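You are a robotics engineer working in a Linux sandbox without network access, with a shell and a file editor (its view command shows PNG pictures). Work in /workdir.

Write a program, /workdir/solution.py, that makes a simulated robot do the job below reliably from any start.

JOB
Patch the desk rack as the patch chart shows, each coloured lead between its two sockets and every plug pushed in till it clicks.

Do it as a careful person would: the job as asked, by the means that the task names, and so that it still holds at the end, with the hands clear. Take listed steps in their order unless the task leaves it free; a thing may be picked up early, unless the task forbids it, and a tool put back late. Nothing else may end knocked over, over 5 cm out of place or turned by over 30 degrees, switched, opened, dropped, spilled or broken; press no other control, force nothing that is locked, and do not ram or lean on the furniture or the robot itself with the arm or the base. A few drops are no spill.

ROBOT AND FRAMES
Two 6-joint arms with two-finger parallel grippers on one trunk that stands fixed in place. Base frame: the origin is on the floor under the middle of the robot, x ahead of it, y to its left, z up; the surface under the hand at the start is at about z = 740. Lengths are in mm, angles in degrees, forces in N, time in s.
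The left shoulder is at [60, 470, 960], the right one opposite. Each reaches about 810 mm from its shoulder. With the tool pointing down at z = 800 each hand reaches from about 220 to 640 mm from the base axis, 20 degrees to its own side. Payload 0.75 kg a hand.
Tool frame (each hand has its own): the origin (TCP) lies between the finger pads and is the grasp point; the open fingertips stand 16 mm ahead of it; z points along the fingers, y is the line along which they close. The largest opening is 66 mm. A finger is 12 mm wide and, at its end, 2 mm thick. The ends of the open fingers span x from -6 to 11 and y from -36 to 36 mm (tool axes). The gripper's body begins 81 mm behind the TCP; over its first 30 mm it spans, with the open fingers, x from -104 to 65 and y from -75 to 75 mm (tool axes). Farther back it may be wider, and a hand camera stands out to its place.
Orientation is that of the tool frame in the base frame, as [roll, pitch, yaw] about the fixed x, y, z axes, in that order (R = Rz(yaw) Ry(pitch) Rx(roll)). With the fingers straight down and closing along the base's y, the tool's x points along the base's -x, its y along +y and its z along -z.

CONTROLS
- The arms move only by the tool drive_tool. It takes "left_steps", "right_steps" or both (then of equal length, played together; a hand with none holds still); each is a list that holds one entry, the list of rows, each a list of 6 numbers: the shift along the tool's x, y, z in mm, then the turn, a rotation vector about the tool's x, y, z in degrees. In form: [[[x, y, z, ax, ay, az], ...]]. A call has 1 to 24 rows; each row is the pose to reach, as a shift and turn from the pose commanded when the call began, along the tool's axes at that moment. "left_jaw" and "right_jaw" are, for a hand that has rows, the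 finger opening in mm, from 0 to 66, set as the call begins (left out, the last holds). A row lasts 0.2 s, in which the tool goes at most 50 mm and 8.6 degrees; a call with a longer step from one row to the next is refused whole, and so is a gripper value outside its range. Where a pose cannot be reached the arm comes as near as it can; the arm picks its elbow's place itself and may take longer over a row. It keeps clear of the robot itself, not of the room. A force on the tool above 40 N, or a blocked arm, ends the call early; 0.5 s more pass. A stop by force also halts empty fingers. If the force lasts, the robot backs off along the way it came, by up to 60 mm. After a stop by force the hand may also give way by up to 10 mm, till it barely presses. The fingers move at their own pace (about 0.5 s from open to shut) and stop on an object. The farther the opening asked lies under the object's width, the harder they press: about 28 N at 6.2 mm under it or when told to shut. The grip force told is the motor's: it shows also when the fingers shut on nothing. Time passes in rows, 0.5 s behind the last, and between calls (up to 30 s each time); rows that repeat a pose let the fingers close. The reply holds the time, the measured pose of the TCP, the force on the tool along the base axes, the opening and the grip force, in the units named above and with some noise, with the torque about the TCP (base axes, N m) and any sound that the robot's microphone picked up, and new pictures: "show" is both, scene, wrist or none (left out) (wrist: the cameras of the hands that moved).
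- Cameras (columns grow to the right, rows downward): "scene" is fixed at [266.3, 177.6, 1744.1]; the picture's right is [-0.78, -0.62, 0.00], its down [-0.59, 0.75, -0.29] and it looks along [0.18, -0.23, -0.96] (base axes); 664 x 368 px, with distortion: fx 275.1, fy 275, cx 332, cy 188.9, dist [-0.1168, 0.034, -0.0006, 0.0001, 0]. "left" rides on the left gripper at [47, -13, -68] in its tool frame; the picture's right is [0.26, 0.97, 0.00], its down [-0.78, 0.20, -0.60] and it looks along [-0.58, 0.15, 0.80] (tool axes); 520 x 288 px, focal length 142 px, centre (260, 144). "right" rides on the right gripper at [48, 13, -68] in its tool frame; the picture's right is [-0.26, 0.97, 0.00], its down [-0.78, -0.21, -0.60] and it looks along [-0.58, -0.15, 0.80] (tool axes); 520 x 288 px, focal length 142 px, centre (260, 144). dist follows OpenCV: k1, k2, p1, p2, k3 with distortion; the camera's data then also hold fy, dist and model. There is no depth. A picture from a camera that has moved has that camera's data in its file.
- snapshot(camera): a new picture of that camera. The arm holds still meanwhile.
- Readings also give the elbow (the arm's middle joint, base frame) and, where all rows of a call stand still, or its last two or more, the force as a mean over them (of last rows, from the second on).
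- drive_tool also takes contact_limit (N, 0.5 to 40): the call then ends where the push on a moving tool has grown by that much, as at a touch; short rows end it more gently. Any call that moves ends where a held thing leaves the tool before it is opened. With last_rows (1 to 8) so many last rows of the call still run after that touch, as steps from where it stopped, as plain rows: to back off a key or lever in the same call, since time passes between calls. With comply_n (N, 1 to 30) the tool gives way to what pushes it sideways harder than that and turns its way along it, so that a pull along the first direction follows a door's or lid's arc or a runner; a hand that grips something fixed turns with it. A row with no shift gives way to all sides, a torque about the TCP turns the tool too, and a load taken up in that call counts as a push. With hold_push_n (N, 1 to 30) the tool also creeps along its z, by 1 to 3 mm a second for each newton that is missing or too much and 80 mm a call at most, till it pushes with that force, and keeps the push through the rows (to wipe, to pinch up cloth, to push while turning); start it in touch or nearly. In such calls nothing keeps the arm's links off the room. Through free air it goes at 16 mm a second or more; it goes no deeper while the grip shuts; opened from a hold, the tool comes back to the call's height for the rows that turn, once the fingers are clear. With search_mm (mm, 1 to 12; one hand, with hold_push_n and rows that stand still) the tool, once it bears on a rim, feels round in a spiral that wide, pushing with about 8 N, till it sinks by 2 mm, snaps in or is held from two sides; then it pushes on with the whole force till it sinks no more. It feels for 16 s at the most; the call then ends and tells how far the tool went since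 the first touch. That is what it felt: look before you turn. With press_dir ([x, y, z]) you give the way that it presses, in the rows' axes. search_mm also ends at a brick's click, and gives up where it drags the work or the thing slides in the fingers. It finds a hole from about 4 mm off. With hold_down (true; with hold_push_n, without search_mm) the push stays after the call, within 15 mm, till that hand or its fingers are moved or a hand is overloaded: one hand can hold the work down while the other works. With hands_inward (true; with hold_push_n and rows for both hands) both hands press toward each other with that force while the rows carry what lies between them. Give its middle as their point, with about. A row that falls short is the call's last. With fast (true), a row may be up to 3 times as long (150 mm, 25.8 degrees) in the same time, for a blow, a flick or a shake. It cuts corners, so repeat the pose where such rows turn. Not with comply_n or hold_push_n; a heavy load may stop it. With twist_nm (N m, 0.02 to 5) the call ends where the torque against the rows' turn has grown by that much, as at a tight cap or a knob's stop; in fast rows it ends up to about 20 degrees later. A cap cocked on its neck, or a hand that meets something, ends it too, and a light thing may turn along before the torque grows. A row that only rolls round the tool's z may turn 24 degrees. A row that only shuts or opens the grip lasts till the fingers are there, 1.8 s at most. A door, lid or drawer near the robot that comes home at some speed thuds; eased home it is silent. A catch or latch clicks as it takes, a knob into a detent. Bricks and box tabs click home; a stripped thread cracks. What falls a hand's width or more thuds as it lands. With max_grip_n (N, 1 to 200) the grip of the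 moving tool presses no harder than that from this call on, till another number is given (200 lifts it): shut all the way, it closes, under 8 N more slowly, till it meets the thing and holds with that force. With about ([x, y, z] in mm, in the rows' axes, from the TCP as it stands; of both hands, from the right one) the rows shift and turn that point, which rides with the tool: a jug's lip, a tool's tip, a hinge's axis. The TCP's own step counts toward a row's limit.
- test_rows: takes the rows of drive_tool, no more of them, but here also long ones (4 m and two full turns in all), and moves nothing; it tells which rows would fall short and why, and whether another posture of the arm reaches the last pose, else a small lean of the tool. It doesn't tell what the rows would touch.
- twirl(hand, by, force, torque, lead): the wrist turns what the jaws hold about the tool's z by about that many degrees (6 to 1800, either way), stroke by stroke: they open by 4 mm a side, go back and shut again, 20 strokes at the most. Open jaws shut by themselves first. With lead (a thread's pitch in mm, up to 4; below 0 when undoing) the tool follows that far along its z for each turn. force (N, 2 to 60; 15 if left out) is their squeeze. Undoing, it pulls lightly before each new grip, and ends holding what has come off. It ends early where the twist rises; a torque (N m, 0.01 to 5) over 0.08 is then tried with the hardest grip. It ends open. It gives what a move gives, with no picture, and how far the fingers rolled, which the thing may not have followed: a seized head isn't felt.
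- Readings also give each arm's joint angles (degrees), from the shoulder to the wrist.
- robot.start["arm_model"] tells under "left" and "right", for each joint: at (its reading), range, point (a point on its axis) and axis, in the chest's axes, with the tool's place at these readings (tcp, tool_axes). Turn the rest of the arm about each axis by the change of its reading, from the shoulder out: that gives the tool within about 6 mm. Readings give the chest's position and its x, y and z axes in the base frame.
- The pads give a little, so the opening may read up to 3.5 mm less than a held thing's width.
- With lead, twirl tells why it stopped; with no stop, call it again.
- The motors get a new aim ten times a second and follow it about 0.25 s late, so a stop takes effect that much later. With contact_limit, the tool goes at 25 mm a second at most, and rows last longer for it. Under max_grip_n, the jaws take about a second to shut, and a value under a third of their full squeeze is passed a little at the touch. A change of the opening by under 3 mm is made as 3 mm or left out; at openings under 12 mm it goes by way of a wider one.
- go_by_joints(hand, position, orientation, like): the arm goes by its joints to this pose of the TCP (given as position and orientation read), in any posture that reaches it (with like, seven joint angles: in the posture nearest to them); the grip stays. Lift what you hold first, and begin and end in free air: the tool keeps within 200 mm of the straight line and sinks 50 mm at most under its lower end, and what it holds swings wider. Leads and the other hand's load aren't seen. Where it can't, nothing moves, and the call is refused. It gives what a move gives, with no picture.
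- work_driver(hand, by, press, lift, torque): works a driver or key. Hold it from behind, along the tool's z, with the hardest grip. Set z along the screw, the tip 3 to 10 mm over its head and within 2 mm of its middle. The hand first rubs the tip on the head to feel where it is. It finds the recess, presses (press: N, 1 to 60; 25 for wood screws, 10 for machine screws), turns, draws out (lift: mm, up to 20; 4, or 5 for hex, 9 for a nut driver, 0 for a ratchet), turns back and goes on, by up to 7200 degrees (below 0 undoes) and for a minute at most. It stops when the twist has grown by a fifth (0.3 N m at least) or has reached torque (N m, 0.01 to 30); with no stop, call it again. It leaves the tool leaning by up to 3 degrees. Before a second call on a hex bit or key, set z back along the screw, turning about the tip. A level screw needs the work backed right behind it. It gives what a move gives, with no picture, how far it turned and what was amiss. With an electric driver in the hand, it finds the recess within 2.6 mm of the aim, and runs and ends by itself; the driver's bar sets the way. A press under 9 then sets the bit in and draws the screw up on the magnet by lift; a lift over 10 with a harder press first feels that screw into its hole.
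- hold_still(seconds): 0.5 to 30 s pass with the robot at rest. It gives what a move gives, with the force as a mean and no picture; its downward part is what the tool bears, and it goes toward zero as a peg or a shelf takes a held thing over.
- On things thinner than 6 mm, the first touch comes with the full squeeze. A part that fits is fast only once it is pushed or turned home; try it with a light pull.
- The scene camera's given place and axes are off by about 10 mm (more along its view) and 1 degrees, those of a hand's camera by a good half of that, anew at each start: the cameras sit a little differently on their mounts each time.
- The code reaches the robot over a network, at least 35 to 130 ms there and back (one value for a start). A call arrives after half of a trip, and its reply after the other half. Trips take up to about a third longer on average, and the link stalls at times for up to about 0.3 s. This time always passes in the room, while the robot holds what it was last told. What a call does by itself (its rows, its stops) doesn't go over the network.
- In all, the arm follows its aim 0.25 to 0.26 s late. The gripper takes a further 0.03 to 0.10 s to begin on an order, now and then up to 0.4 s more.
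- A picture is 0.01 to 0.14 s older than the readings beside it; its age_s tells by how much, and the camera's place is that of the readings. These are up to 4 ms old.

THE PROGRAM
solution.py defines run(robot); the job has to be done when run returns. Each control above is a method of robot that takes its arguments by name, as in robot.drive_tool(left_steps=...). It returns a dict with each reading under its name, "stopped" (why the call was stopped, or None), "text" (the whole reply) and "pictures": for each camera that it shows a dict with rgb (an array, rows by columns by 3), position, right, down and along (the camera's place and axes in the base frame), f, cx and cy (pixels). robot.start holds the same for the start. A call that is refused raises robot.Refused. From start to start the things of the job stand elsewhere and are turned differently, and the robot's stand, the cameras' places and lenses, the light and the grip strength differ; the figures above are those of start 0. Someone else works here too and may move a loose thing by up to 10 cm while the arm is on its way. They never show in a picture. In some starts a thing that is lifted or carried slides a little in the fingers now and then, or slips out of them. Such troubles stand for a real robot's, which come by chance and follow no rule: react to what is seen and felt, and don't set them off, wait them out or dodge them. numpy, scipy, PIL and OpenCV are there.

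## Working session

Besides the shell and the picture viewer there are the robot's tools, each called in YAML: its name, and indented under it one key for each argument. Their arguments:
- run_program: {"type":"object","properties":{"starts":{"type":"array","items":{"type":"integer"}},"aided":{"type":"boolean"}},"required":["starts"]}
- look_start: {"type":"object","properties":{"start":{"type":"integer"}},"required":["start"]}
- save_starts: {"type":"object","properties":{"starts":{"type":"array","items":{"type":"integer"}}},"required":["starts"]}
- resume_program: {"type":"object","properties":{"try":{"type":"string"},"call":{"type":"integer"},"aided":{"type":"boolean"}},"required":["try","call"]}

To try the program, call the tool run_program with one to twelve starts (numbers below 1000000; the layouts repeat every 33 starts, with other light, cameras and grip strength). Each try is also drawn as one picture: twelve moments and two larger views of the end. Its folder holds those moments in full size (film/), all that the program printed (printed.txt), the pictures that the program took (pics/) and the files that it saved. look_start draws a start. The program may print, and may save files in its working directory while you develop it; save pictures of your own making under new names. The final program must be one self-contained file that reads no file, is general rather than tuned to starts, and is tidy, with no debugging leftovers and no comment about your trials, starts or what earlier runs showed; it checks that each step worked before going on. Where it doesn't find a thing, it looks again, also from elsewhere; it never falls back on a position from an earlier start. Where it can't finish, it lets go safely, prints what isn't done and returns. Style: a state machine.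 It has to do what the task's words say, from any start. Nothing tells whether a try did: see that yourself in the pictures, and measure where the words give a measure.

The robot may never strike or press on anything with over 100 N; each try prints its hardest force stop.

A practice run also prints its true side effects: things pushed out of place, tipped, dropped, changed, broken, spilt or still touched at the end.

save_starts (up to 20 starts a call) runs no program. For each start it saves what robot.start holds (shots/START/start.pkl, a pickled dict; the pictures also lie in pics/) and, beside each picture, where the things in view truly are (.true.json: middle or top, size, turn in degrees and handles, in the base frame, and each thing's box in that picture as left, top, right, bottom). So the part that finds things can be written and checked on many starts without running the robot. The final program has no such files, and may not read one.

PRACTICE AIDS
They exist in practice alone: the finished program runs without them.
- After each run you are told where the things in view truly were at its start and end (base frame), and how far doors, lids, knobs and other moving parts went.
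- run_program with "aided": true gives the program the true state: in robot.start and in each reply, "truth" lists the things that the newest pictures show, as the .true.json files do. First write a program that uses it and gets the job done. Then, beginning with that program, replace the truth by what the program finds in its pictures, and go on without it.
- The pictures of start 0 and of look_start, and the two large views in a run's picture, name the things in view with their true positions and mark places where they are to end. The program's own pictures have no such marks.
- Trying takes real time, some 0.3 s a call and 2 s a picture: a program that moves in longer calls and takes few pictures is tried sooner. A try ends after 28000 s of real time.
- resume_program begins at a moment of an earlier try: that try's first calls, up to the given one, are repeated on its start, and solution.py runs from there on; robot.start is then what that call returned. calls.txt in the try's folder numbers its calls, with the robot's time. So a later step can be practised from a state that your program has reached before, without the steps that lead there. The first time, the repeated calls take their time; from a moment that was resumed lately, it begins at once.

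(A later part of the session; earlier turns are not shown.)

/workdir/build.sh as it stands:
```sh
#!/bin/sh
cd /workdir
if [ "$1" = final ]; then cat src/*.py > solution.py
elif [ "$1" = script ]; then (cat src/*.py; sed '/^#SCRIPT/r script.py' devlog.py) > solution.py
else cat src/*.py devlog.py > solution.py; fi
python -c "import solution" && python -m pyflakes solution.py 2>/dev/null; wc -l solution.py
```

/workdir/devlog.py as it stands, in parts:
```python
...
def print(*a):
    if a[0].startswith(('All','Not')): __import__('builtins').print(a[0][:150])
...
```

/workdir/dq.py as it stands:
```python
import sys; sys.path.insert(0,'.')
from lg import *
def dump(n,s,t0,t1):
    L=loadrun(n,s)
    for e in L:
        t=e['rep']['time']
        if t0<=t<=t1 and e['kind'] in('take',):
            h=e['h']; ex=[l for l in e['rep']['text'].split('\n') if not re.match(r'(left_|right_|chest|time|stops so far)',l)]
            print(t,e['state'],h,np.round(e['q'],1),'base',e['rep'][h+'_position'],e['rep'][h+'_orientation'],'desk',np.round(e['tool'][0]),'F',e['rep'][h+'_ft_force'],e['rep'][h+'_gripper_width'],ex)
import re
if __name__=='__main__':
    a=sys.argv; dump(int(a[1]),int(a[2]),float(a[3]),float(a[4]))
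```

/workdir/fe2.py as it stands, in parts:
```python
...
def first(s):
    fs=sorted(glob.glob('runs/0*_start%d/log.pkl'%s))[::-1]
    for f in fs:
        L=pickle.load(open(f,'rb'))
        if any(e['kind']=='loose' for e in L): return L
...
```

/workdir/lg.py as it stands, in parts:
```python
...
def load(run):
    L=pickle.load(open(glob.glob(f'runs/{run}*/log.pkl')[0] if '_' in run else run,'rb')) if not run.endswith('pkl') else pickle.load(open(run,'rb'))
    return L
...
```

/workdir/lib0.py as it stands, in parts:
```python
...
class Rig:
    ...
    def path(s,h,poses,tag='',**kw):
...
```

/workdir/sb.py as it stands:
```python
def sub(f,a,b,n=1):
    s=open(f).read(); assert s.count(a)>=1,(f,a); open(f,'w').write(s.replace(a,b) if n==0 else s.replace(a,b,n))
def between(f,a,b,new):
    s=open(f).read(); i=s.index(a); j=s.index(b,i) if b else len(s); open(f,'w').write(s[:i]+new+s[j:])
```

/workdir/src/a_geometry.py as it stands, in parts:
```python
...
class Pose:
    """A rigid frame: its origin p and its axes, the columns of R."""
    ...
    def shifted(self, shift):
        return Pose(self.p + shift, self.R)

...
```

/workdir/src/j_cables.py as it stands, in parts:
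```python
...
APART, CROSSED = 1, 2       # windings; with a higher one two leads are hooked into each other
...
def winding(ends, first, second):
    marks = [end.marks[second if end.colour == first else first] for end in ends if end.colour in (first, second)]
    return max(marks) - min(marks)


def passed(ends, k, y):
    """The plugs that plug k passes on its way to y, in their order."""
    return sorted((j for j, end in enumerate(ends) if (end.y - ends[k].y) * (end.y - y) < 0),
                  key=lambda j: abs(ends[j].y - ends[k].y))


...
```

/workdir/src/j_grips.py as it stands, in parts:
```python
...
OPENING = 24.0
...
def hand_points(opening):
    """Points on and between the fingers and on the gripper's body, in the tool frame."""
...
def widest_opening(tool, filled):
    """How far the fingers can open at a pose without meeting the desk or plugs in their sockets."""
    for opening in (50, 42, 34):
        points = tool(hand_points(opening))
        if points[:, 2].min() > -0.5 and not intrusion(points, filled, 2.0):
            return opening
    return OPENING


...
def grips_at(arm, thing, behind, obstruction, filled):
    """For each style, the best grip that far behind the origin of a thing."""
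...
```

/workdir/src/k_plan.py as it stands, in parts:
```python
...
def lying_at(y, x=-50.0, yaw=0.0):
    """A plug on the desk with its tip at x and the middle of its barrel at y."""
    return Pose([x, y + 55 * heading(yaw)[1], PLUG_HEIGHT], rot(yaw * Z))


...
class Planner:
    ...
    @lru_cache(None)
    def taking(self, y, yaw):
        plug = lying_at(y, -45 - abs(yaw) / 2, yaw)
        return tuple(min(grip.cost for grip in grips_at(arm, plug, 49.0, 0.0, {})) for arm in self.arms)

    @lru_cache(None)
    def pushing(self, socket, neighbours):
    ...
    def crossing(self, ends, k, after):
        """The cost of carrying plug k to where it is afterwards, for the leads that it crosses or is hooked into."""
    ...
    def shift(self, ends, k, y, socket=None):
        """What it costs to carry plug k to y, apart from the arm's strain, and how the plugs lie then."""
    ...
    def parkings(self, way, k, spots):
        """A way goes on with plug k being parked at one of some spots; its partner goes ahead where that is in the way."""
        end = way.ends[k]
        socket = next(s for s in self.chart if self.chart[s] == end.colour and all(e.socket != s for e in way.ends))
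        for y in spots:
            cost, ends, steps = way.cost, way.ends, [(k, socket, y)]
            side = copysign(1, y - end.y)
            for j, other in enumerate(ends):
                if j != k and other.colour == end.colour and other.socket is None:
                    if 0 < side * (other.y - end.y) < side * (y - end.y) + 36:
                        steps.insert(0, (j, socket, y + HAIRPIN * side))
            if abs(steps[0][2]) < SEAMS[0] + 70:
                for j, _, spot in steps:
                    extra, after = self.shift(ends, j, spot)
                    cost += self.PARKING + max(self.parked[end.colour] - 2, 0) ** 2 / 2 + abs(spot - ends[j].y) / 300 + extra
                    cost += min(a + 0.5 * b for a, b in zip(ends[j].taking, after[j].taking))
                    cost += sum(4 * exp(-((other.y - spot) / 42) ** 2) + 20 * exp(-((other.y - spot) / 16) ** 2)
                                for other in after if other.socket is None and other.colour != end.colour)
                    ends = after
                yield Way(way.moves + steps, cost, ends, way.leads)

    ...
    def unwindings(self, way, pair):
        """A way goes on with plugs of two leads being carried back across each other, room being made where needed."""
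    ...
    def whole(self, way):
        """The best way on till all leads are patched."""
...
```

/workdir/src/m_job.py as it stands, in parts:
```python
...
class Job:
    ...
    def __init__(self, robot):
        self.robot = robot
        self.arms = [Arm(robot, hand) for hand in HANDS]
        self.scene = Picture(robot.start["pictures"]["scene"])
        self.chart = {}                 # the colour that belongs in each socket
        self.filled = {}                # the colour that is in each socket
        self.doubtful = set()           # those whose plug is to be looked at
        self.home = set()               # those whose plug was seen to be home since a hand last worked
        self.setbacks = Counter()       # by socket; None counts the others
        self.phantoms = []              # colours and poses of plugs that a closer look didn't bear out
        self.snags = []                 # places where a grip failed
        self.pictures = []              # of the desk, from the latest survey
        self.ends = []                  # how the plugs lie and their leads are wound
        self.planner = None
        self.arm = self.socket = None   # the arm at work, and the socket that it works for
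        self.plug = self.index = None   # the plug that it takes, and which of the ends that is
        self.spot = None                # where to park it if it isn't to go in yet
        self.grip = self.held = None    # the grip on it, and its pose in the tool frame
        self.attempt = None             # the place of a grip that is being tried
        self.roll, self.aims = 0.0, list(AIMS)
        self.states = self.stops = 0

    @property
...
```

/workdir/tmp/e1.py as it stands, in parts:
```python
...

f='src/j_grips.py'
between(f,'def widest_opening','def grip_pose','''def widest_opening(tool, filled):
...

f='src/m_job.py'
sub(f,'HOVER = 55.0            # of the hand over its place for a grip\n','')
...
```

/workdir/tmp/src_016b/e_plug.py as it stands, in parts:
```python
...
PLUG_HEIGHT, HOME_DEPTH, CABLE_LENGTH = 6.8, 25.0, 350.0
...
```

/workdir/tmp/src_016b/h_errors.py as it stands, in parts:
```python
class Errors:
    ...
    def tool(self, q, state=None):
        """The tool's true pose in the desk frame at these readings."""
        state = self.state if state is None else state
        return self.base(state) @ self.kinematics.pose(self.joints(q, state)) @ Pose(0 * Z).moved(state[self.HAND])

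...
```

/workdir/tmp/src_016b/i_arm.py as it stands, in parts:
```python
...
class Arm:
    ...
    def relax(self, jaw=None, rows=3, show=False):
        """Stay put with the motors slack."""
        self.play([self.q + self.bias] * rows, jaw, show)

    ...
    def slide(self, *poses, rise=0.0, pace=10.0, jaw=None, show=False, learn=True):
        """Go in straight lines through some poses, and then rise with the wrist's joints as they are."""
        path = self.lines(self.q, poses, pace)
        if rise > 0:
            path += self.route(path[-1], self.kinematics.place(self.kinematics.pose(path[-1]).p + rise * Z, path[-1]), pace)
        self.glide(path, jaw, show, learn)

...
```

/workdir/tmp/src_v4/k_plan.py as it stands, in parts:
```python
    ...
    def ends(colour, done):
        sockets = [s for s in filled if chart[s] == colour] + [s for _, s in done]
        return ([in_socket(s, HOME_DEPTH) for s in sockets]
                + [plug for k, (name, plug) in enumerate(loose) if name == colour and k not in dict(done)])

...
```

```bash
cd /workdir && python - <<'EOF'
from sb import *
f='src/k_plan.py'
between(f,'    def crossing(self','    def shift(self','''    def crossing(self, ends, k, after):
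        """The cost of carrying plug k to where it is afterwards, for the leads that it crosses or is hooked into."""
        end, there = ends[k], after[k]
        crossed = Counter(ends[j].colour for j in passed(ends, k, there.y))
        lead = [mate for mate in after if mate.colour == end.colour]
        cost, may_slip = self.TWIST * crossed[end.colour], all(mate.socket is not None for mate in lead)
        for colour in end.marks:
            before = winding(ends, end.colour, colour)
            now = winding(after, end.colour, colour) if crossed else before
            cost += 2 * self.HOOK * (max(now, CROSSED) - max(before, CROSSED))
            if before > CROSSED:
                cost += (now > CROSSED) * abs(there.y - end.y) / 25 + self.HOOK * crossed[end.colour]
            if crossed[colour] and now >= before:
                loose = sum(other.socket is None for other in ends if other.colour == colour)
                cost += loose * (self.TANGLE if there.socket is None else self.TWIST)
                if any(colour in mate.under for mate in lead):
                    # Only a lead that ends up tighter than the one above it draws itself out from under that.
                    tighter = self.span[end.colour] > max(self.span[colour], CABLE_LENGTH / 2)
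                    cost += self.SLIPPING if may_slip and tighter and crossed[colour] == 1 and not loose else self.HOOK
                    may_slip = False
        return cost

''')
between(f,'    def unwindings(self','    def whole(self','''    def unwindings(self, way, pair):
        """A way goes on with a plug of two wound leads being carried back across the other lead, room being made first."""
        plugs = sorted((k for k, end in enumerate(way.ends) if end.colour in pair), key=lambda k: way.ends[k].y)
        before = winding(way.ends, *pair)
        roomy, longer = [way], []
        for k in plugs:
            if way.ends[k].socket is None:
                roomy += [wider for narrow in roomy if len(narrow.moves) < len(way.moves) + 2
                          for wider in self.parkings(narrow, k, [way.ends[k].y + step for step in (-60, 60)])]
        plugs = plugs if before > CROSSED else plugs[1:3]
        for wide, (k, j) in product(roomy, [*zip(plugs, plugs[1:]), *zip(plugs[1:], plugs)]):
            end, other = wide.ends[k], wide.ends[j]
            if end.socket is None and end.colour != other.colour:
                longer += self.parkings(wide, k, [other.y + copysign(gap, other.y - end.y) for gap in (30, 55)])
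        return [way for way in longer if winding(way.ends, *pair) < before]

''')
EOF
(python fe2.py 1,4,8 v > tmp/p1.txt 2>&1 & python fe2.py 15,27,30 v > tmp/p2.txt 2>&1; wait); cat tmp/p1.txt tmp/p2.txt | grep -E "^[0-9]|=3|ry=2|rw=2|\| [0-9]+s" | cut -c1-230
```

```text
1 o546,49 [ry=3] 
   [ry=3] 2.9 y3~144 w6~-55 w7>6 b4>9 b5>5 y2~255 r0>1 y2~189 r1>2 y3>4 y2>3 w6~-105 g8>11 g9>7 w6>10 || y229~144 
   [ry=2] 26.7 w6~-55 w7>6 b4>9 b5>5 y2~255 r0>1 y2~189 r1>2 y3>4 y2>3 w6~-105 g8>11 g9>7 w6>10 || w21~-55 
   [ry=2] 21.9 w7>6 b4>9 b5>5 y2~255 r0>1 y2~189 r1>2 y3>4 y2>3 w6~-105 g8>11 g9>7 w6>10 || w73>6 
   [ry=2] 21.5 b4>9 b5>5 y2~255 r0>1 y2~189 r1>2 y3>4 y2>3 w6~-105 g8>11 g9>7 w6>10 || b-135>9 
   [ry=2] 21.4 b5>5 y2~255 r0>1 y2~189 r1>2 y3>4 y2>3 w6~-105 g8>11 g9>7 w6>10 || b-84>5 
   [ry=2] 18.5 y2~255 r0>1 y2~189 r1>2 y3>4 y2>3 w6~-105 g8>11 g9>7 w6>10 || y279~255 
   [ry=2] 16.2 r0>1 y2~189 r1>2 y3>4 y2>3 w6~-105 g8>11 g9>7 w6>10 || r174>1 
   [bg=2 gw=2] 1.6 w6>10 || w-105>10 [bg=2 bw=2 gw=2] | 108s max 39
4 o546,-15 [ry=3] 
   [ry=3] -8.8 y2~153 w6~-54 w7>6 b4>9 b5>5 w6~-105 g9>11 g8>7 w6>10 y3~255 r1>1 y3~189 r0>2 y2>4 y3>3 || y262~153 
   [ry=2] 22.1 w6~-54 w7>6 b4>9 b5>5 w6~-105 g9>11 g8>7 w6>10 y3~255 r1>1 y3~189 r0>2 y2>4 y3>3 || w20~-54 
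   [ry=2] 18.8 w7>6 b4>9 b5>5 w6~-105 g9>11 g8>7 w6>10 y3~255 r1>1 y3~189 r0>2 y2>4 y3>3 || w72>6 
   [ry=2] 18.3 b4>9 b5>5 y3~255 r1>1 y3~189 r0>2 y2>4 y3>3 w6~-105 g9>11 g8>7 w6>10 || b-142>9 
   [ry=2] 18.1 b5>5 y3~255 r1>1 y3~189 r0>2 y2>4 y3>3 w6~-105 g9>11 g8>7 w6>10 || b-93>5 
   [ry=2] 17.1 y3~255 r1>1 y3~189 r0>2 y2>4 y3>3 w6~-105 g9>11 g8>7 w6>10 || y301~255 
   [ry=2] 14.6 r1>1 y3~189 r0>2 w6~-105 g9>11 g8>7 w6>10 y2>4 y3>3 || r183>1 
   [bg=2 bw=2 gw=2] 0.5 y3>3 || y189>3 [bg=2 bw=2 gw=2] | 108s max 31
8 o532,23 [ry=3] 
   [ry=3] -4.5 y2~354 r1~299 y2~404 y3~354 r0>2 r1>1 w7~155 w6~105 g9>11 b4>5 b5>9 w6~-72 w7~-22 y3>3 y2>4 w6~-105 w7>6 g8>7 w6>10 || y294~354 
   [ry=3] -9.5 r1~299 y2~404 y3~354 r0>2 r1>1 w7~155 w6~105 g9>11 b4>5 b5>9 w6~-72 w7~-22 y3>3 y2>4 w6~-105 w7>6 g8>7 w6>10 || r174~299 
   [ry=2] 27.2 y2~404 y3~354 r0>2 r1>1 w7~155 w6~105 g9>11 b4>5 b5>9 w6~-72 w7~-22 y3>3 y2>4 w6~-105 w7>6 g8>7 w6>10 || y354~404 
   [ry=2] 23.9 y3~365 r0>2 r1>1 w7~155 w6~105 g9>11 b4>5 b5>9 w6~-72 w7~-22 y3>3 y2>4 w6~-105 w7>6 g8>7 w6>10 || y244~365 
   [bg=2 gw=2] 1.1 w6>10 || w-105>10 [bg=2 bw=2 gw=2] | 112s max 32
15 o511,-125 [rw=3] 
   [rw=3] 6.6 r1~-34 w6~-114 w7~-64 y2~432 y3~366 r0>2 r1>1 y3>3 y2>4 b4>9 b5>5 g8~-365 g9>11 w7>6 w6>10 g8>7 || r68~-34 
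   [rw=2] 35.1 w6~-114 w7~-64 y2~432 y3~366 r0>2 r1>1 b4>9 b5>5 y3>3 y2>4 g8~-365 g9>11 w7>6 w6>10 g8>7 || w-55~-114 
   [rw=2] 30.7 w7~-64 y2~432 y3~366 r0>2 r1>1 y3>3 y2>4 b4>9 b5>5 g8~-365 g9>11 w7>6 w6>10 g8>7 || w-4~-64 
   [bg=2 bw=2 gw=2] 2.9 y2>4 || y354>4 [bg=2 bw=2 gw=2] | 122s max 49
27 o570,-26 [bw=3] 
   [bw=3] -11.5 b4~-199 w7~-121 y2~432 y3~366 r1>2 r0>1 w6>6 b4>9 b5>5 g8~-255 g9>11 g8>7 y3>3 y2>4 w7>10 || b-139~-199 
   [bw=3] -16.5 y2~432 y3~366 r1>2 r0>1 w7~-122 w6>6 b4>9 b5>5 g8~-255 g9>11 g8>7 w7>10 y3>3 y2>4 || y328~432 
   [bw=3] -18.4 y3~366 r1>2 r0>1 w7~-122 w6>6 b4>9 b5>5 g8~-255 g9>11 g8>7 w7>10 y3>3 y2>4 || y279~366 
   [bw=3] -21.1 r1>2 r0>1 w7~-122 w6>6 b4>9 b5>5 g8~-255 g9>11 g8>7 w7>10 y3>3 y2>4 || r130>2 
   [bw=3] -21.3 r0>1 w7~-122 w6>6 b4>9 b5>5 g8~-255 g9>11 g8>7 w7>10 y3>3 y2>4 || r80>1 
   [bw=3] -22.3 w7~-122 w6>6 b4>9 b5>5 g8~-255 g9>11 g8>7 w7>10 y3>3 y2>4 || w-23~-122 
   [bg=2 gw=2] 1.7 w7>10 || w-122>10 [bg=2 bw=2 gw=2] | 156s max 36
30 o485,-21 [rw=3] 
   [rw=3] 8.3 r0~9 w7~-69 w6~-21 r1~54 y3~121 y2>3 r1>2 r0>1 y3>4 b5>5 b4>9 w6>6 w7~-105 g8>11 g9>7 w7>10 || r88~9 
   [rw=2] 33.8 w7~-69 w6~-21 r1~54 y3~121 y2>3 r1>2 r0>1 y3>4 b5>5 b4>9 w6>6 w7~-105 g8>11 g9>7 w7>10 || w-9~-69 
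   [rw=2] 24.3 w6~-21 r1~54 y3~121 y2>3 r1>2 r0>1 y3>4 b5>5 b4>9 w6>6 w7~-105 g8>11 g9>7 w7>10 || w39~-21 
   [bg=2 gw=2] 1.7 w7>10 || w-105>10 [bg=2 bw=2 gw=2] | 125s max 54
```

```bash
cd /workdir && python - <<'EOF'
from sb import *
f='src/k_plan.py'
sub(f,"20 * exp(-((other.y - spot) / 16) ** 2)","20 * exp(-((other.y - spot) / 20) ** 2)")
sub(f,"for gap in (30, 55)]","for gap in (36, 55)]")
EOF
(python fe2.py "0,2,5,6,7,9,10,12,14,16,18" > tmp/p1.txt 2>&1 & python fe2.py "20,21,22,23,24,25,26,28,29,31,19" > tmp/p2.txt 2>&1; wait); cat tmp/p1.txt tmp/p2.txt | sed 's/\[bg=2 bw=2 gw=2\]//' | cut -c1-230
```

```text
0 o561,-44 [] y274~416 y226~366 r163>2 r113>1 w-34~-55 w11>6 b-193>9 b-116>5 w-55~-105 g-323>11 g-250>7 y366>3 y354>4 w-105>10  | 22s max 8
2 o567,-60 [] b-159>5(3) b-128>9 y326~416 y273~366 r183>2 r136>1 y366>3 y354>4 w-50>6 g-316>11 g-250>7 w-96>10  | 17s max 8
5 o527,-19 [] y280~415 y228~366 r197>2 r137>1 w27~-55 w80>6 y366>3 y354>4 b-112>5 b-128>9 w-55~-105 g-289>11 g-234>7 w-105>10  | 26s max 10
6 o562,-10 [] y307~416 y263~366 r137>2 r100>1 w-25~-55 w26>6 b-168>9 b-116>5 w-55~-105 g-285>11 g-233>7 w-105>10 y366>3 y354>4  | 25s max 10
7 o553,35 [] y306~432 y258~366 r145>2 r93>1 b-154>5(3) b-128>9 g-336~-365 g-284>11 w-1>6 w-60>10 g-365>7 y366>3 y354>4  | 30s max 12
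9 o490,43 [] y293~432 y249~366 r122>1 r132>2 w-18~-55 w42>6 b-79>5 b-128>9 y366>3 y354>4 w-55~-105 g-281>11 g-249>7 w-105>10  | 31s max 10
10 o562,5 [] y311~432 y258~366 r127>2 r66>1 w1>6 g-260~-365 g-214>11 b-160>9 b-108>5 w-60>10 g-365>7 y366>3 y354>4  | 26s max 9
12 o505,-44 [] y344~432 y295~366 r209>1 r160>2 w69~155 w16~105 b-63>5 g-201>7 g-228>11 b-115>9 w105>6 w155>10 y366>3 y354>4  | 37s max 12
14 o559,-20 [] y339~432 y290~366 r167>2 r118>1 y366>3 y354>4 b-75>9 w-20~-55 w33>6 b-118>5 g-276>11 w-55~-105 g-225>7 w-105>10  | 33s max 11
16 o552,7 [] w-5~-55 w46>6 b-94>5 b-128>9 y306~416 y252~366 r189>2 r144>1 y366>3 y354>4 w-55>10 g-308>11 g-370>7  | 26s max 10
18 o571,-24 [] w29>6 b-131~-231 b-79>9 w80~-72 b-231>5 y282~416 y236~366 r158>2 r112>1 w-72~-105 g-324>11 g-250>7 w-105>10 y366>3 y354>4  | 35s max 11
20 o554,-25 [] y321~416 y275~366 r151>2 r119>1 w10>6 b-150>9 b-102>5 g-291>11 w-60~-105 g-242>7 w-105>10 y366>3 y354>4  | 25s max 10
21 o489,96 [] y282~416 y231~366 r145>1 r132>2 w3>6 g-267~-365 g-215>11 b-141>9 b-111>5 y366>3 y354>4 w-60>10 g-365>7  | 21s max 8
22 o553,2 [] b-172>9 b-116>5 y289~416 y244~366 r161>2 r111>1 w-16>6 w-71~-105 g-311>11 g-250>7 w-105>10 y366>3 y354>4  | 17s max 8
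23 o564,-63 [] w-17~-55 w32>6 b-177>9 b-116>5 w-55>10 g-301>11 g-370>7 y338~416 y288~366 r194>2 r142>1 y366>3 y354>4  | 21s max 8
24 o558,-3 [] w28~-54 w80>6 b-88>5 b-128>9 w-60~-105 g-326>11 g-250>7 y305~416 y251~366 r211>2 r159>1 y366>3 y354>4 w-105>10  | 29s max 12
25 o545,44 [] w1~-55 w54>6 b-158>9 b-236>5 y299~416 y253~366 r180>1 r137>2 y366>3 y354>4 g-310~-365 g-268>11 w-55>10 g-365>7  | 30s max 9
26 o561,-9 [] y311~415 y261~366 r126>2 r83>1 y366>3 y354>4 w-13~-55 w39>6 g-265~-365 g-219>11 b-155>9 b-106>5 w-55>10 g-365>7  | 26s max 9
28 o574,0 [] y281~416 y235~366 r168>2 r118>1 w-6~-55 w46>6 b-183>9 b-116>5 w-55~-105 g-300>11 g-250>7 w-105>10 y366>3 y354>4  | 26s max 9
29 o554,-14 [] y313~416 y263~366 r121>1 r132>2 w-22~-55 w27>6 b-169>9 b-117>5 w-55~-105 g-306>11 g-250>7 w-105>10 y366>3 y354>4  | 30s max 13
31 o535,-31 [] y294~416 y242~366 r165>2 r114>1 y366>3 y354>4 b-149>9 b-106>5 w-47~-105 w-6>6 g-292>11 g-244>7 w-105>10  | 31s max 10
19 o567,43 [] y287~416 y243~366 r181>2 r137>1 g-212>11 b-147>5(3) b-128>9 w-12>6 w-65~-105 g-250>7 w-105>10 y366>3 y354>4  | 30s max 10
```

```bash
cd /workdir && python - <<'EOF'
from sb import *
f='src/k_plan.py'
sub(f,'''    def taking(self, y, yaw):
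        plug = lying_at(y, -45 - abs(yaw) / 2, yaw)
        return tuple(min(grip.cost for grip in grips_at(arm, plug, 49.0, 0.0, {})) for arm in self.arms)
''','''    def taking(self, y, yaw):
        """Each arm's cost of taking a plug that is going to lie so, less what the choice of grip then saves."""
        plug = lying_at(y, -45 - abs(yaw) / 2, yaw)
        return tuple(max(min(grip.cost for grip in grips_at(arm, plug, 49.0, 0.0, {})) - 1.5, 0.2) for arm in self.arms)
''')
EOF
(python fe2.py "0,2,8,6,7,12,16,18" > tmp/p1.txt 2>&1 & python fe2.py "20,24,25,3,32,31,19" > tmp/p2.txt 2>&1; wait); cat tmp/p1.txt tmp/p2.txt | sed 's/\[bg=2 bw=2 gw=2\]//' | cut -c1-230; python dq.py 16 25 88 102 | cut -c1-200 | tail -22
```

```text
0 o561,-44 [] y274~416 y226~366 r163>1 r132>2 w-34~-55 w11>6 b-193>9 b-116>5 y366>3 y354>4 g-323~-432 g-271>11 w-55>10 g-432>7  | 30s max 10
2 o567,-60 [] y326~415 y273~365 r183>1 r136>2 y365>3 y354>4 b-159>5(3) b-128>9 w-50>6 g-316>11 g-250>7 w-96>10  | 31s max 12
8 o532,23 [ry=3] y294~354 r174~299 y354~416 r299>1 y244~366 r132>2 w61~155 w10~105 g-208>11 b-78>5 b-126>9 w105~-72 w155>6 y366>3 y354>4 w-72~-105 g-250>7 w-105>10  | 133s max 39
6 o562,-10 [] y307~415 y263~365 r137>1 r132>2 y365>3 y354>4 w-25~-55 w26>6 b-168>9 b-116>5 w-55~-105 g-285>11 g-233>7 w-105>10  | 25s max 9
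7 o553,35 [] y306~432 y258~366 r145>1 r132>2 b-154>5(3) b-128>9 g-336~-365 g-284>11 w-1>6 w-60>10 g-365>7 y366>3 y354>4  | 30s max 12
12 o505,-44 [] y344~432 y295~366 r209>1 r160>2 w69~155 w16~105 b-63>5 g-201>7 g-228>11 b-115>9 w105>6 w155>10 y366>3 y354>4  | 32s max 10
16 o552,7 [] y306~432 y252~366 r189>1 r144>2 w-5~-55 y366>3 y354>4 w46>6 b-94>5 b-128>9 w-55>10 g-308>11 g-370>7  | 25s max 9
18 o571,-24 [] w29>6 b-131~-231 b-79>9 w80~-72 b-231>5 g-324~-432 g-277>11 w-72>10 y282~416 y236~366 r158>1 r132>2 g-432>7 y366>3 y354>4  | 30s max 10
20 o554,-25 [] y321~416 y275~366 r151>1 r132>2 w10>6 b-150>9 b-102>5 g-291~-366 g-242>11 w-60>10 g-366>7 y366>3 y354>4  | 32s max 11
24 o558,-3 [] w28~-54 w80>6 b-88>5 b-128>9 y305~432 y251~366 r211>1 r159>2 y366>3 y354>4 g-326~-432 g-279>11 w-60>10 g-432>7  | 30s max 12
25 o545,44 [] y299~432 y253~366 r180>1 r137>2 w1~-55 w54>6 b-158>9 b-236>5 g-310~-365 g-268>11 w-55>10 g-365>7 y366>3 y354>4  | 29s max 10
3 o517,-108 [] y295~416 y256~366 r201>1 r150>2 w81~155 b-141>9 w30~105 b-93>5 g-301>11 g-249>7 w105>6 w155>10 y366>3 y354>4  | 32s max 11
32 o561,37 [] w-12~-55 w31>6 b-150>5 b-128>9 y268~416 y214~366 r182>1 r143>2 y366>3 y354>4 w-55~-105 g-304>11 g-252>7 w-105>10  | 36s max 12
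31 o535,-31 [] b-149>9 b-106>5 y294~416 y242~366 r165>1 r132>2 g-292~-366 g-244>11 w-6>6 w-60>10 g-366>7 y366>3 y354>4  | 23s max 10
19 o567,43 [] y287~416 y243~366 r181>1 r137>2 g-212>11 b-147>5(3) b-128>9 w-12>6 w-65~-105 g-250>7 w-105>10 y366>3 y354>4  | 30s max 10
90.5 lift left [ 32.   17.6 130.3 -72.8  24.5 -54. ] base [426.2, 334.3, 806.6] [171.2, -32.2, 30.4] desk [-123.  301.   70.] F [-1.3, 1.1, -1.7] 12.7 ["left joints allow a turn about the tool's z of:
93.8 lay_down left [ 12.1  16.9 129.1 -62.1  26.3 -89.1] base [445.4, 467.1, 809.0] [-171.7, -29.7, 21.5] desk [-105.  433.   72.] F [1.2, 0.0, -1.4] 12.7 ["left joints allow a turn about the tool's z
97.0 lay_down left [ 12.   27.2 128.6 -82.5  23.3 -66.4] base [446.8, 467.4, 754.2] [-171.9, -29.8, 21.9] desk [-103.  433.   19.] F [1.2, -0.5, -0.8] 12.7 ["left joints allow a turn about the tool's 
97.9 lay_down left [ 11.5  26.9 128.9 -81.8  24.5 -66.8] base [444.4, 475.6, 756.5] [-170.8, -30.1, 22.7] desk [-105.  441.   21.] F [-0.2, 0.0, 0.2] 42.5 ["left joints allow a turn about the tool's z
101.1 withdraw left [ 13.9  11.1 134.9 -74.7  25.8 -72.5] base [434.4, 463.4, 831.8] [-176.0, -35.6, 25.1] desk [-115.  429.   96.] F [0.5, -0.3, -1.0] 42.5 ["left joints allow a turn about the tool's
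```

```bash
cd /workdir && cat src/i_arm.py | sed -n 60,203p; cat > tmp/ld.py <<'EOF'
import sys; sys.path.insert(0,'/workdir')
from lg import *
rows=[]
for f in sorted(glob.glob('runs/01[56]_start*/log.pkl')):
    L=[e for e in pickle.load(open(f,'rb')) if e['kind']=='take' and e['state'] in('lay_down','put_back')]
    for a,b in zip(L,L[1:]):
        h=a['h']
        if h==b['h'] and a['rep'][h+'_gripper_width']<15<b['rep'][h+'_gripper_width']:
            ta,tb=Pose(*a['tool']),Pose(*b['tool']); w=b['rep'][h+'_gripper_width']
            rows.append((f[5:16],a['rep']['time'],h,w,*[ta(hand_points(o))[:,2].min() for o in (12,24,w)],np.degrees(ta.R[2,1]),*(tb.p-ta.p),b['rep']['stopped'] is not None,a['rep'][h+'_ft_force'][2]))
rows.sort(key=lambda r:-np.linalg.norm(r[8:11]))
for r in rows[:14]: print(r[:4],np.array(r[4:],float))
R=np.array([r[4:] for r in rows],float); print(len(R),np.percentile(R[:,:4],[10,50,90],axis=0))
EOF
python tmp/ld.py
```

```text
            q = self.kinematics.follow(self.kinematics.pose(q) @ self.errors.tool(q).inv() @ pose, q)
        return q

    def call(self, control, command, arguments):
        """Use a control that ends at a joint command, unless it is stopped."""
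        try:
            self.take(control(**arguments))
        except self.robot.Refused as refusal:
            raise Interrupted(str(refusal))
        self.command = command
        self.clicked |= any(word in line for line in self.reply["text"].splitlines() if "heard" in line
                            for word in ("snap", "click"))
        if self.reply["stopped"] or "out of reach" in self.reply["text"]:
            self.command, self.bias = self.q, -SAG
            raise Interrupted(self.reply["stopped"]) if self.reply["stopped"] else OutOfReach("out of reach")

    def play(self, commands, jaw=None, show=False):
        """Send joint commands as rows, split where a step is too long for one."""
        path = [self.command]
        for q in commands:
            step = self.kinematics.pose(q).minus(self.kinematics.pose(path[-1]))
            parts = int(max(np.linalg.norm(step[:3]) / 44, np.linalg.norm(step[3:]) / 7.6)) + 1
            path += list(np.linspace(path[-1], q, parts + 1)[1:])
        for first in range(1, len(path), 24):
            part = path[first:first + 24]
            origin = self.kinematics.pose(self.command).inv()
            rows = [(origin @ self.kinematics.pose(q)).minus(Pose(0 * Z)).tolist() for q in part]
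            arguments = {self.hand + "_steps": [rows]}
            if jaw is not None:
                arguments[self.hand + "_jaw"] = float(jaw)
            if show and first + 24 >= len(path):
                arguments["show"] = "wrist"
            self.call(self.robot.drive_tool, part[-1], arguments)

    def hop(self, q):
        """Go by the joints alone, which gets past a straight wrist."""
        pose = self.kinematics.pose(q)
        self.call(self.robot.go_by_joints, q, dict(
            hand=self.hand, position=pose.p.tolist(), like=np.insert(q, 2, 0.0).tolist(),
            orientation=Rotation.from_matrix(pose.R).as_euler("xyz", degrees=True).tolist()))

    def relax(self, jaw=None, rows=3, show=False):
        """Stay put with the motors slack."""
        self.play([self.q + self.bias] * rows, jaw, show)

    def glide(self, path, jaw=None, show=False, learn=True):
        """Go along a joint path with the friction made up for, ease into its end, and leave the motors slack."""
        start, end = self.q, path[-1]
        before = path[-2] if len(path) > 1 else start
        if np.abs(end - before).max() > 1.0:
            path = path[:-1] + [end + share * (before - end) for share in (0.35, 0.1, 0.0)]
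        at, way, commands = start, np.zeros(6), []
        for q in path:
            moving = np.abs(q - at) > 0.025
            way, at = np.where(moving, np.sign(q - at), way), np.where(moving, q, at)
            commands.append(q + self.bias + way * self.band)
        self.play(commands + [commands[-1]] * 2 + [end + self.bias], jaw, show)
        if learn:
            short = self.kinematics.least_step(end, self.reading.p, self.kinematics.pose(end).minus(self.reading),
                                               np.array([1, 1, 1, 3, 3, 3]))
            stuck = (np.abs(self.q - start) < 0.03) & (np.abs(end - start) > 0.04)
            short = (np.clip(short, -0.5, 0.5) + 0.06 * way * stuck) * np.abs(way)
            self.bias = self.bias + 0.45 * short
            self.band = np.clip(self.band + 0.25 * short * way, 0.3 * FRICTION, 2.0 * FRICTION)

    def route(self, start, end, pace=35.0):
        """A joint path on which the TCP goes straight while the wrist's joints turn evenly."""
        a, b = self.kinematics.pose(start).p, self.kinematics.pose(end).p
        count = int(max(np.linalg.norm(b - a) / pace, np.abs(end - start).max() / 7)) + 1
        return [self.kinematics.place(a + (b - a) * t, start + (end - start) * t)
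                for t in np.arange(1, count + 1) / count]

    def lines(self, q, poses, pace):
        """A joint path from q on which the tool goes in straight lines through some poses."""
        path = [q]
        for pose in poses:
            origin = self.errors.tool(path[-1])
            step = pose.minus(origin)
            count = int(max(np.linalg.norm(step[:3]), 3 * np.linalg.norm(step[3:])) / pace) + 1
            for t in np.arange(1, count + 1) / count:
                path.append(self.joints_for(origin.moved(t * step), path[-1]))
        return path[1:]

    def go(self, pose, *onward, work=None, jaw=None, show=False, pace=35.0):
        """Go through free air to a pose and straight on, in the posture that suits the pose of the work to come."""
        q = self.posture(work or pose)[1]
        if q is None:
            raise Interrupted("out of reach")
        q = self.lines(self.joints_for(work or pose, q), [pose], 15.0)[-1]
        rest = [q] * len(onward) + self.lines(q, onward, 9.0)
        try:
            self.glide(self.route(self.q, q, pace) + rest, jaw, show)
        except OutOfReach:
            if abs(self.q[4]) > 12:
                raise
            self.hop(q + self.bias)
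            self.glide([q] + rest, jaw, show)

    def slide(self, *poses, rise=0.0, pace=10.0, jaw=None, show=False, learn=True):
        """Go in straight lines through some poses, and then rise with the wrist's joints as they are."""
        path = self.lines(self.q, poses, pace)
        if rise > 0:
            path += self.route(path[-1], self.kinematics.place(self.kinematics.pose(path[-1]).p + rise * Z, path[-1]), pace)
        self.glide(path, jaw, show, learn)

    def settle(self, pose, point, weight, within, tries=4):
        """Nudge the joints till a point of the tool is where the pose has it, each axis counted by its weight."""
        for left in range(tries, -1, -1):
            step = np.r_[pose(point) - self.tool(point), pose.minus(self.tool)[3:]]
            off = np.linalg.norm(step[:3] * weight)
            if off < within or not left:
                return off
            self.glide([self.q + self.kinematics.least_step(self.q, self.reading(point), step, np.r_[weight, 1, 1, 1])])

    def press(self, pose, point, force):
        """Hold a pose while pushing toward the rack through a point of the tool, making up for the joints' give."""
        q = self.joints_for(pose, self.q)
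        way = np.sign(self.joints_for(pose.shifted(3 * X), q) - q)
        torque = force * np.degrees(self.kinematics.jacobian(q, self.kinematics.pose(q)(point))[0]) / 1000
        self.play([q + self.bias + way * self.band + torque / STIFFNESS] * 3)

    def picture(self):
        """The hand camera's picture of this moment."""
        if self.hand not in self.pictures:
            self.play([self.command], show=True)
        return Picture(self.pictures.pop(self.hand))

    def calibrate_mount(self, picture):
        """Find where the camera truly sits from a picture of the open fingers. Returns whether that worked."""
        self.mount, share = fit_mount(picture, self.reading.inv() @ picture.pose, self.width)
        return share > 0.75

    def look(self, picture=None):
        """Take a picture, and learn from the rack in it where the hand truly is."""
        picture = picture or self.picture()
        picture.block_fingers(self.mount)
        self.errors.arrive(self.q)
        expected = self.errors.expect(self.q, self.mount)
        seen, after, value, share = track_rack(picture, *expected[:2])
        self.sees_rack = value > 12 and share > 0.2
        if self.sees_rack:
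            self.errors.learn(expected, seen, after)
        picture.camera = self.tool @ self.mount
        return picture
('015_start9/', 147.0, 'left', 48.0) [ 2.71  1.72 -0.27 -9.51  1.4  11.29  2.85  0.    0.1 ]
('015_start7/', 101.6, 'left', 44.6) [ 6.45  5.45  3.75 -9.49 -4.08 10.47  3.29  1.    6.3 ]
('016_start30', 103.2, 'left', 40.3) [ 2.95  1.91  0.5  -9.95 -4.79  9.69  3.09  1.    1.4 ]
('015_start8/', 148.0, 'left', 48.6) [ 3.08  2.06 -0.02 -9.71  1.49 10.3   3.21  0.    2.7 ]
('015_start12', 100.7, 'left', 47.1) [ 1.96  0.92 -1.07 -9.89 -0.71  9.82  2.81  0.   -1.1 ]
('015_start12', 143.7, 'left', 44.8) [ 1.66  0.64 -1.12 -9.71  1.34  9.64  2.99  1.   -0.1 ]
('015_start7/', 148.6, 'left', 48.8) [ 3.63  2.58  0.41 10.01 -0.1  -9.03  2.23  0.    4.3 ]
('015_start17', 144.8, 'left', 48.1) [ 2.46  1.45 -0.58 -9.65  0.86  8.58  2.42  0.   -1.2 ]
('016_start25', 97.0, 'left', 42.5) [ 3.21  2.22  0.68 -9.5  -2.42  8.15  2.47  1.   -0.8 ]
('016_start12', 100.4, 'left', 47.5) [ 2.96  1.95 -0.02 -9.62 -1.51  7.81  1.61  0.   -0.4 ]
('016_start1/', 104.4, 'left', 38.6) [ 2.36  1.35  0.12 -9.63 -3.04  7.29  1.59  0.   -1.2 ]
('015_start8/', 103.1, 'left', 49.0) [ 3.77  2.75  0.63 -9.72 -2.33  7.3   2.25  0.    0.4 ]
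('016_start20', 103.9, 'left', 40.2) [ 2.51  1.48  0.09 -9.82 -0.47  6.85  2.31  0.    1.6 ]
('015_start5/', 361.3, 'left', 49.2) [ 3.29  2.25  0.08 -9.87  1.14  6.75  2.3   0.   -1.1 ]
146 [[ 1.82  1.42 -0.02 -9.79]
 [ 3.16  2.74  2.41 -0.09]
 [ 5.    4.86  4.74  0.33]]
```

```bash
cd /workdir && python - <<'EOF'
from sb import *
f='src/m_job.py'
sub(f,'''        self.held = None
        arm.relax(jaw=widest_opening(arm.tool, self.filled), rows=4)
''','''        self.held = None
        arm.relax(jaw=OPENING)
        arm.slide(arm.tool.shifted(3 * Z), learn=False)
        arm.relax(jaw=widest_opening(arm.tool, self.filled), rows=4)
''')
sub('src/j_grips.py',"if points[:, 2].min() > -0.5 and","if points[:, 2].min() > 1.5 and")
EOF
./build.sh
```

```text
2384 solution.py
```

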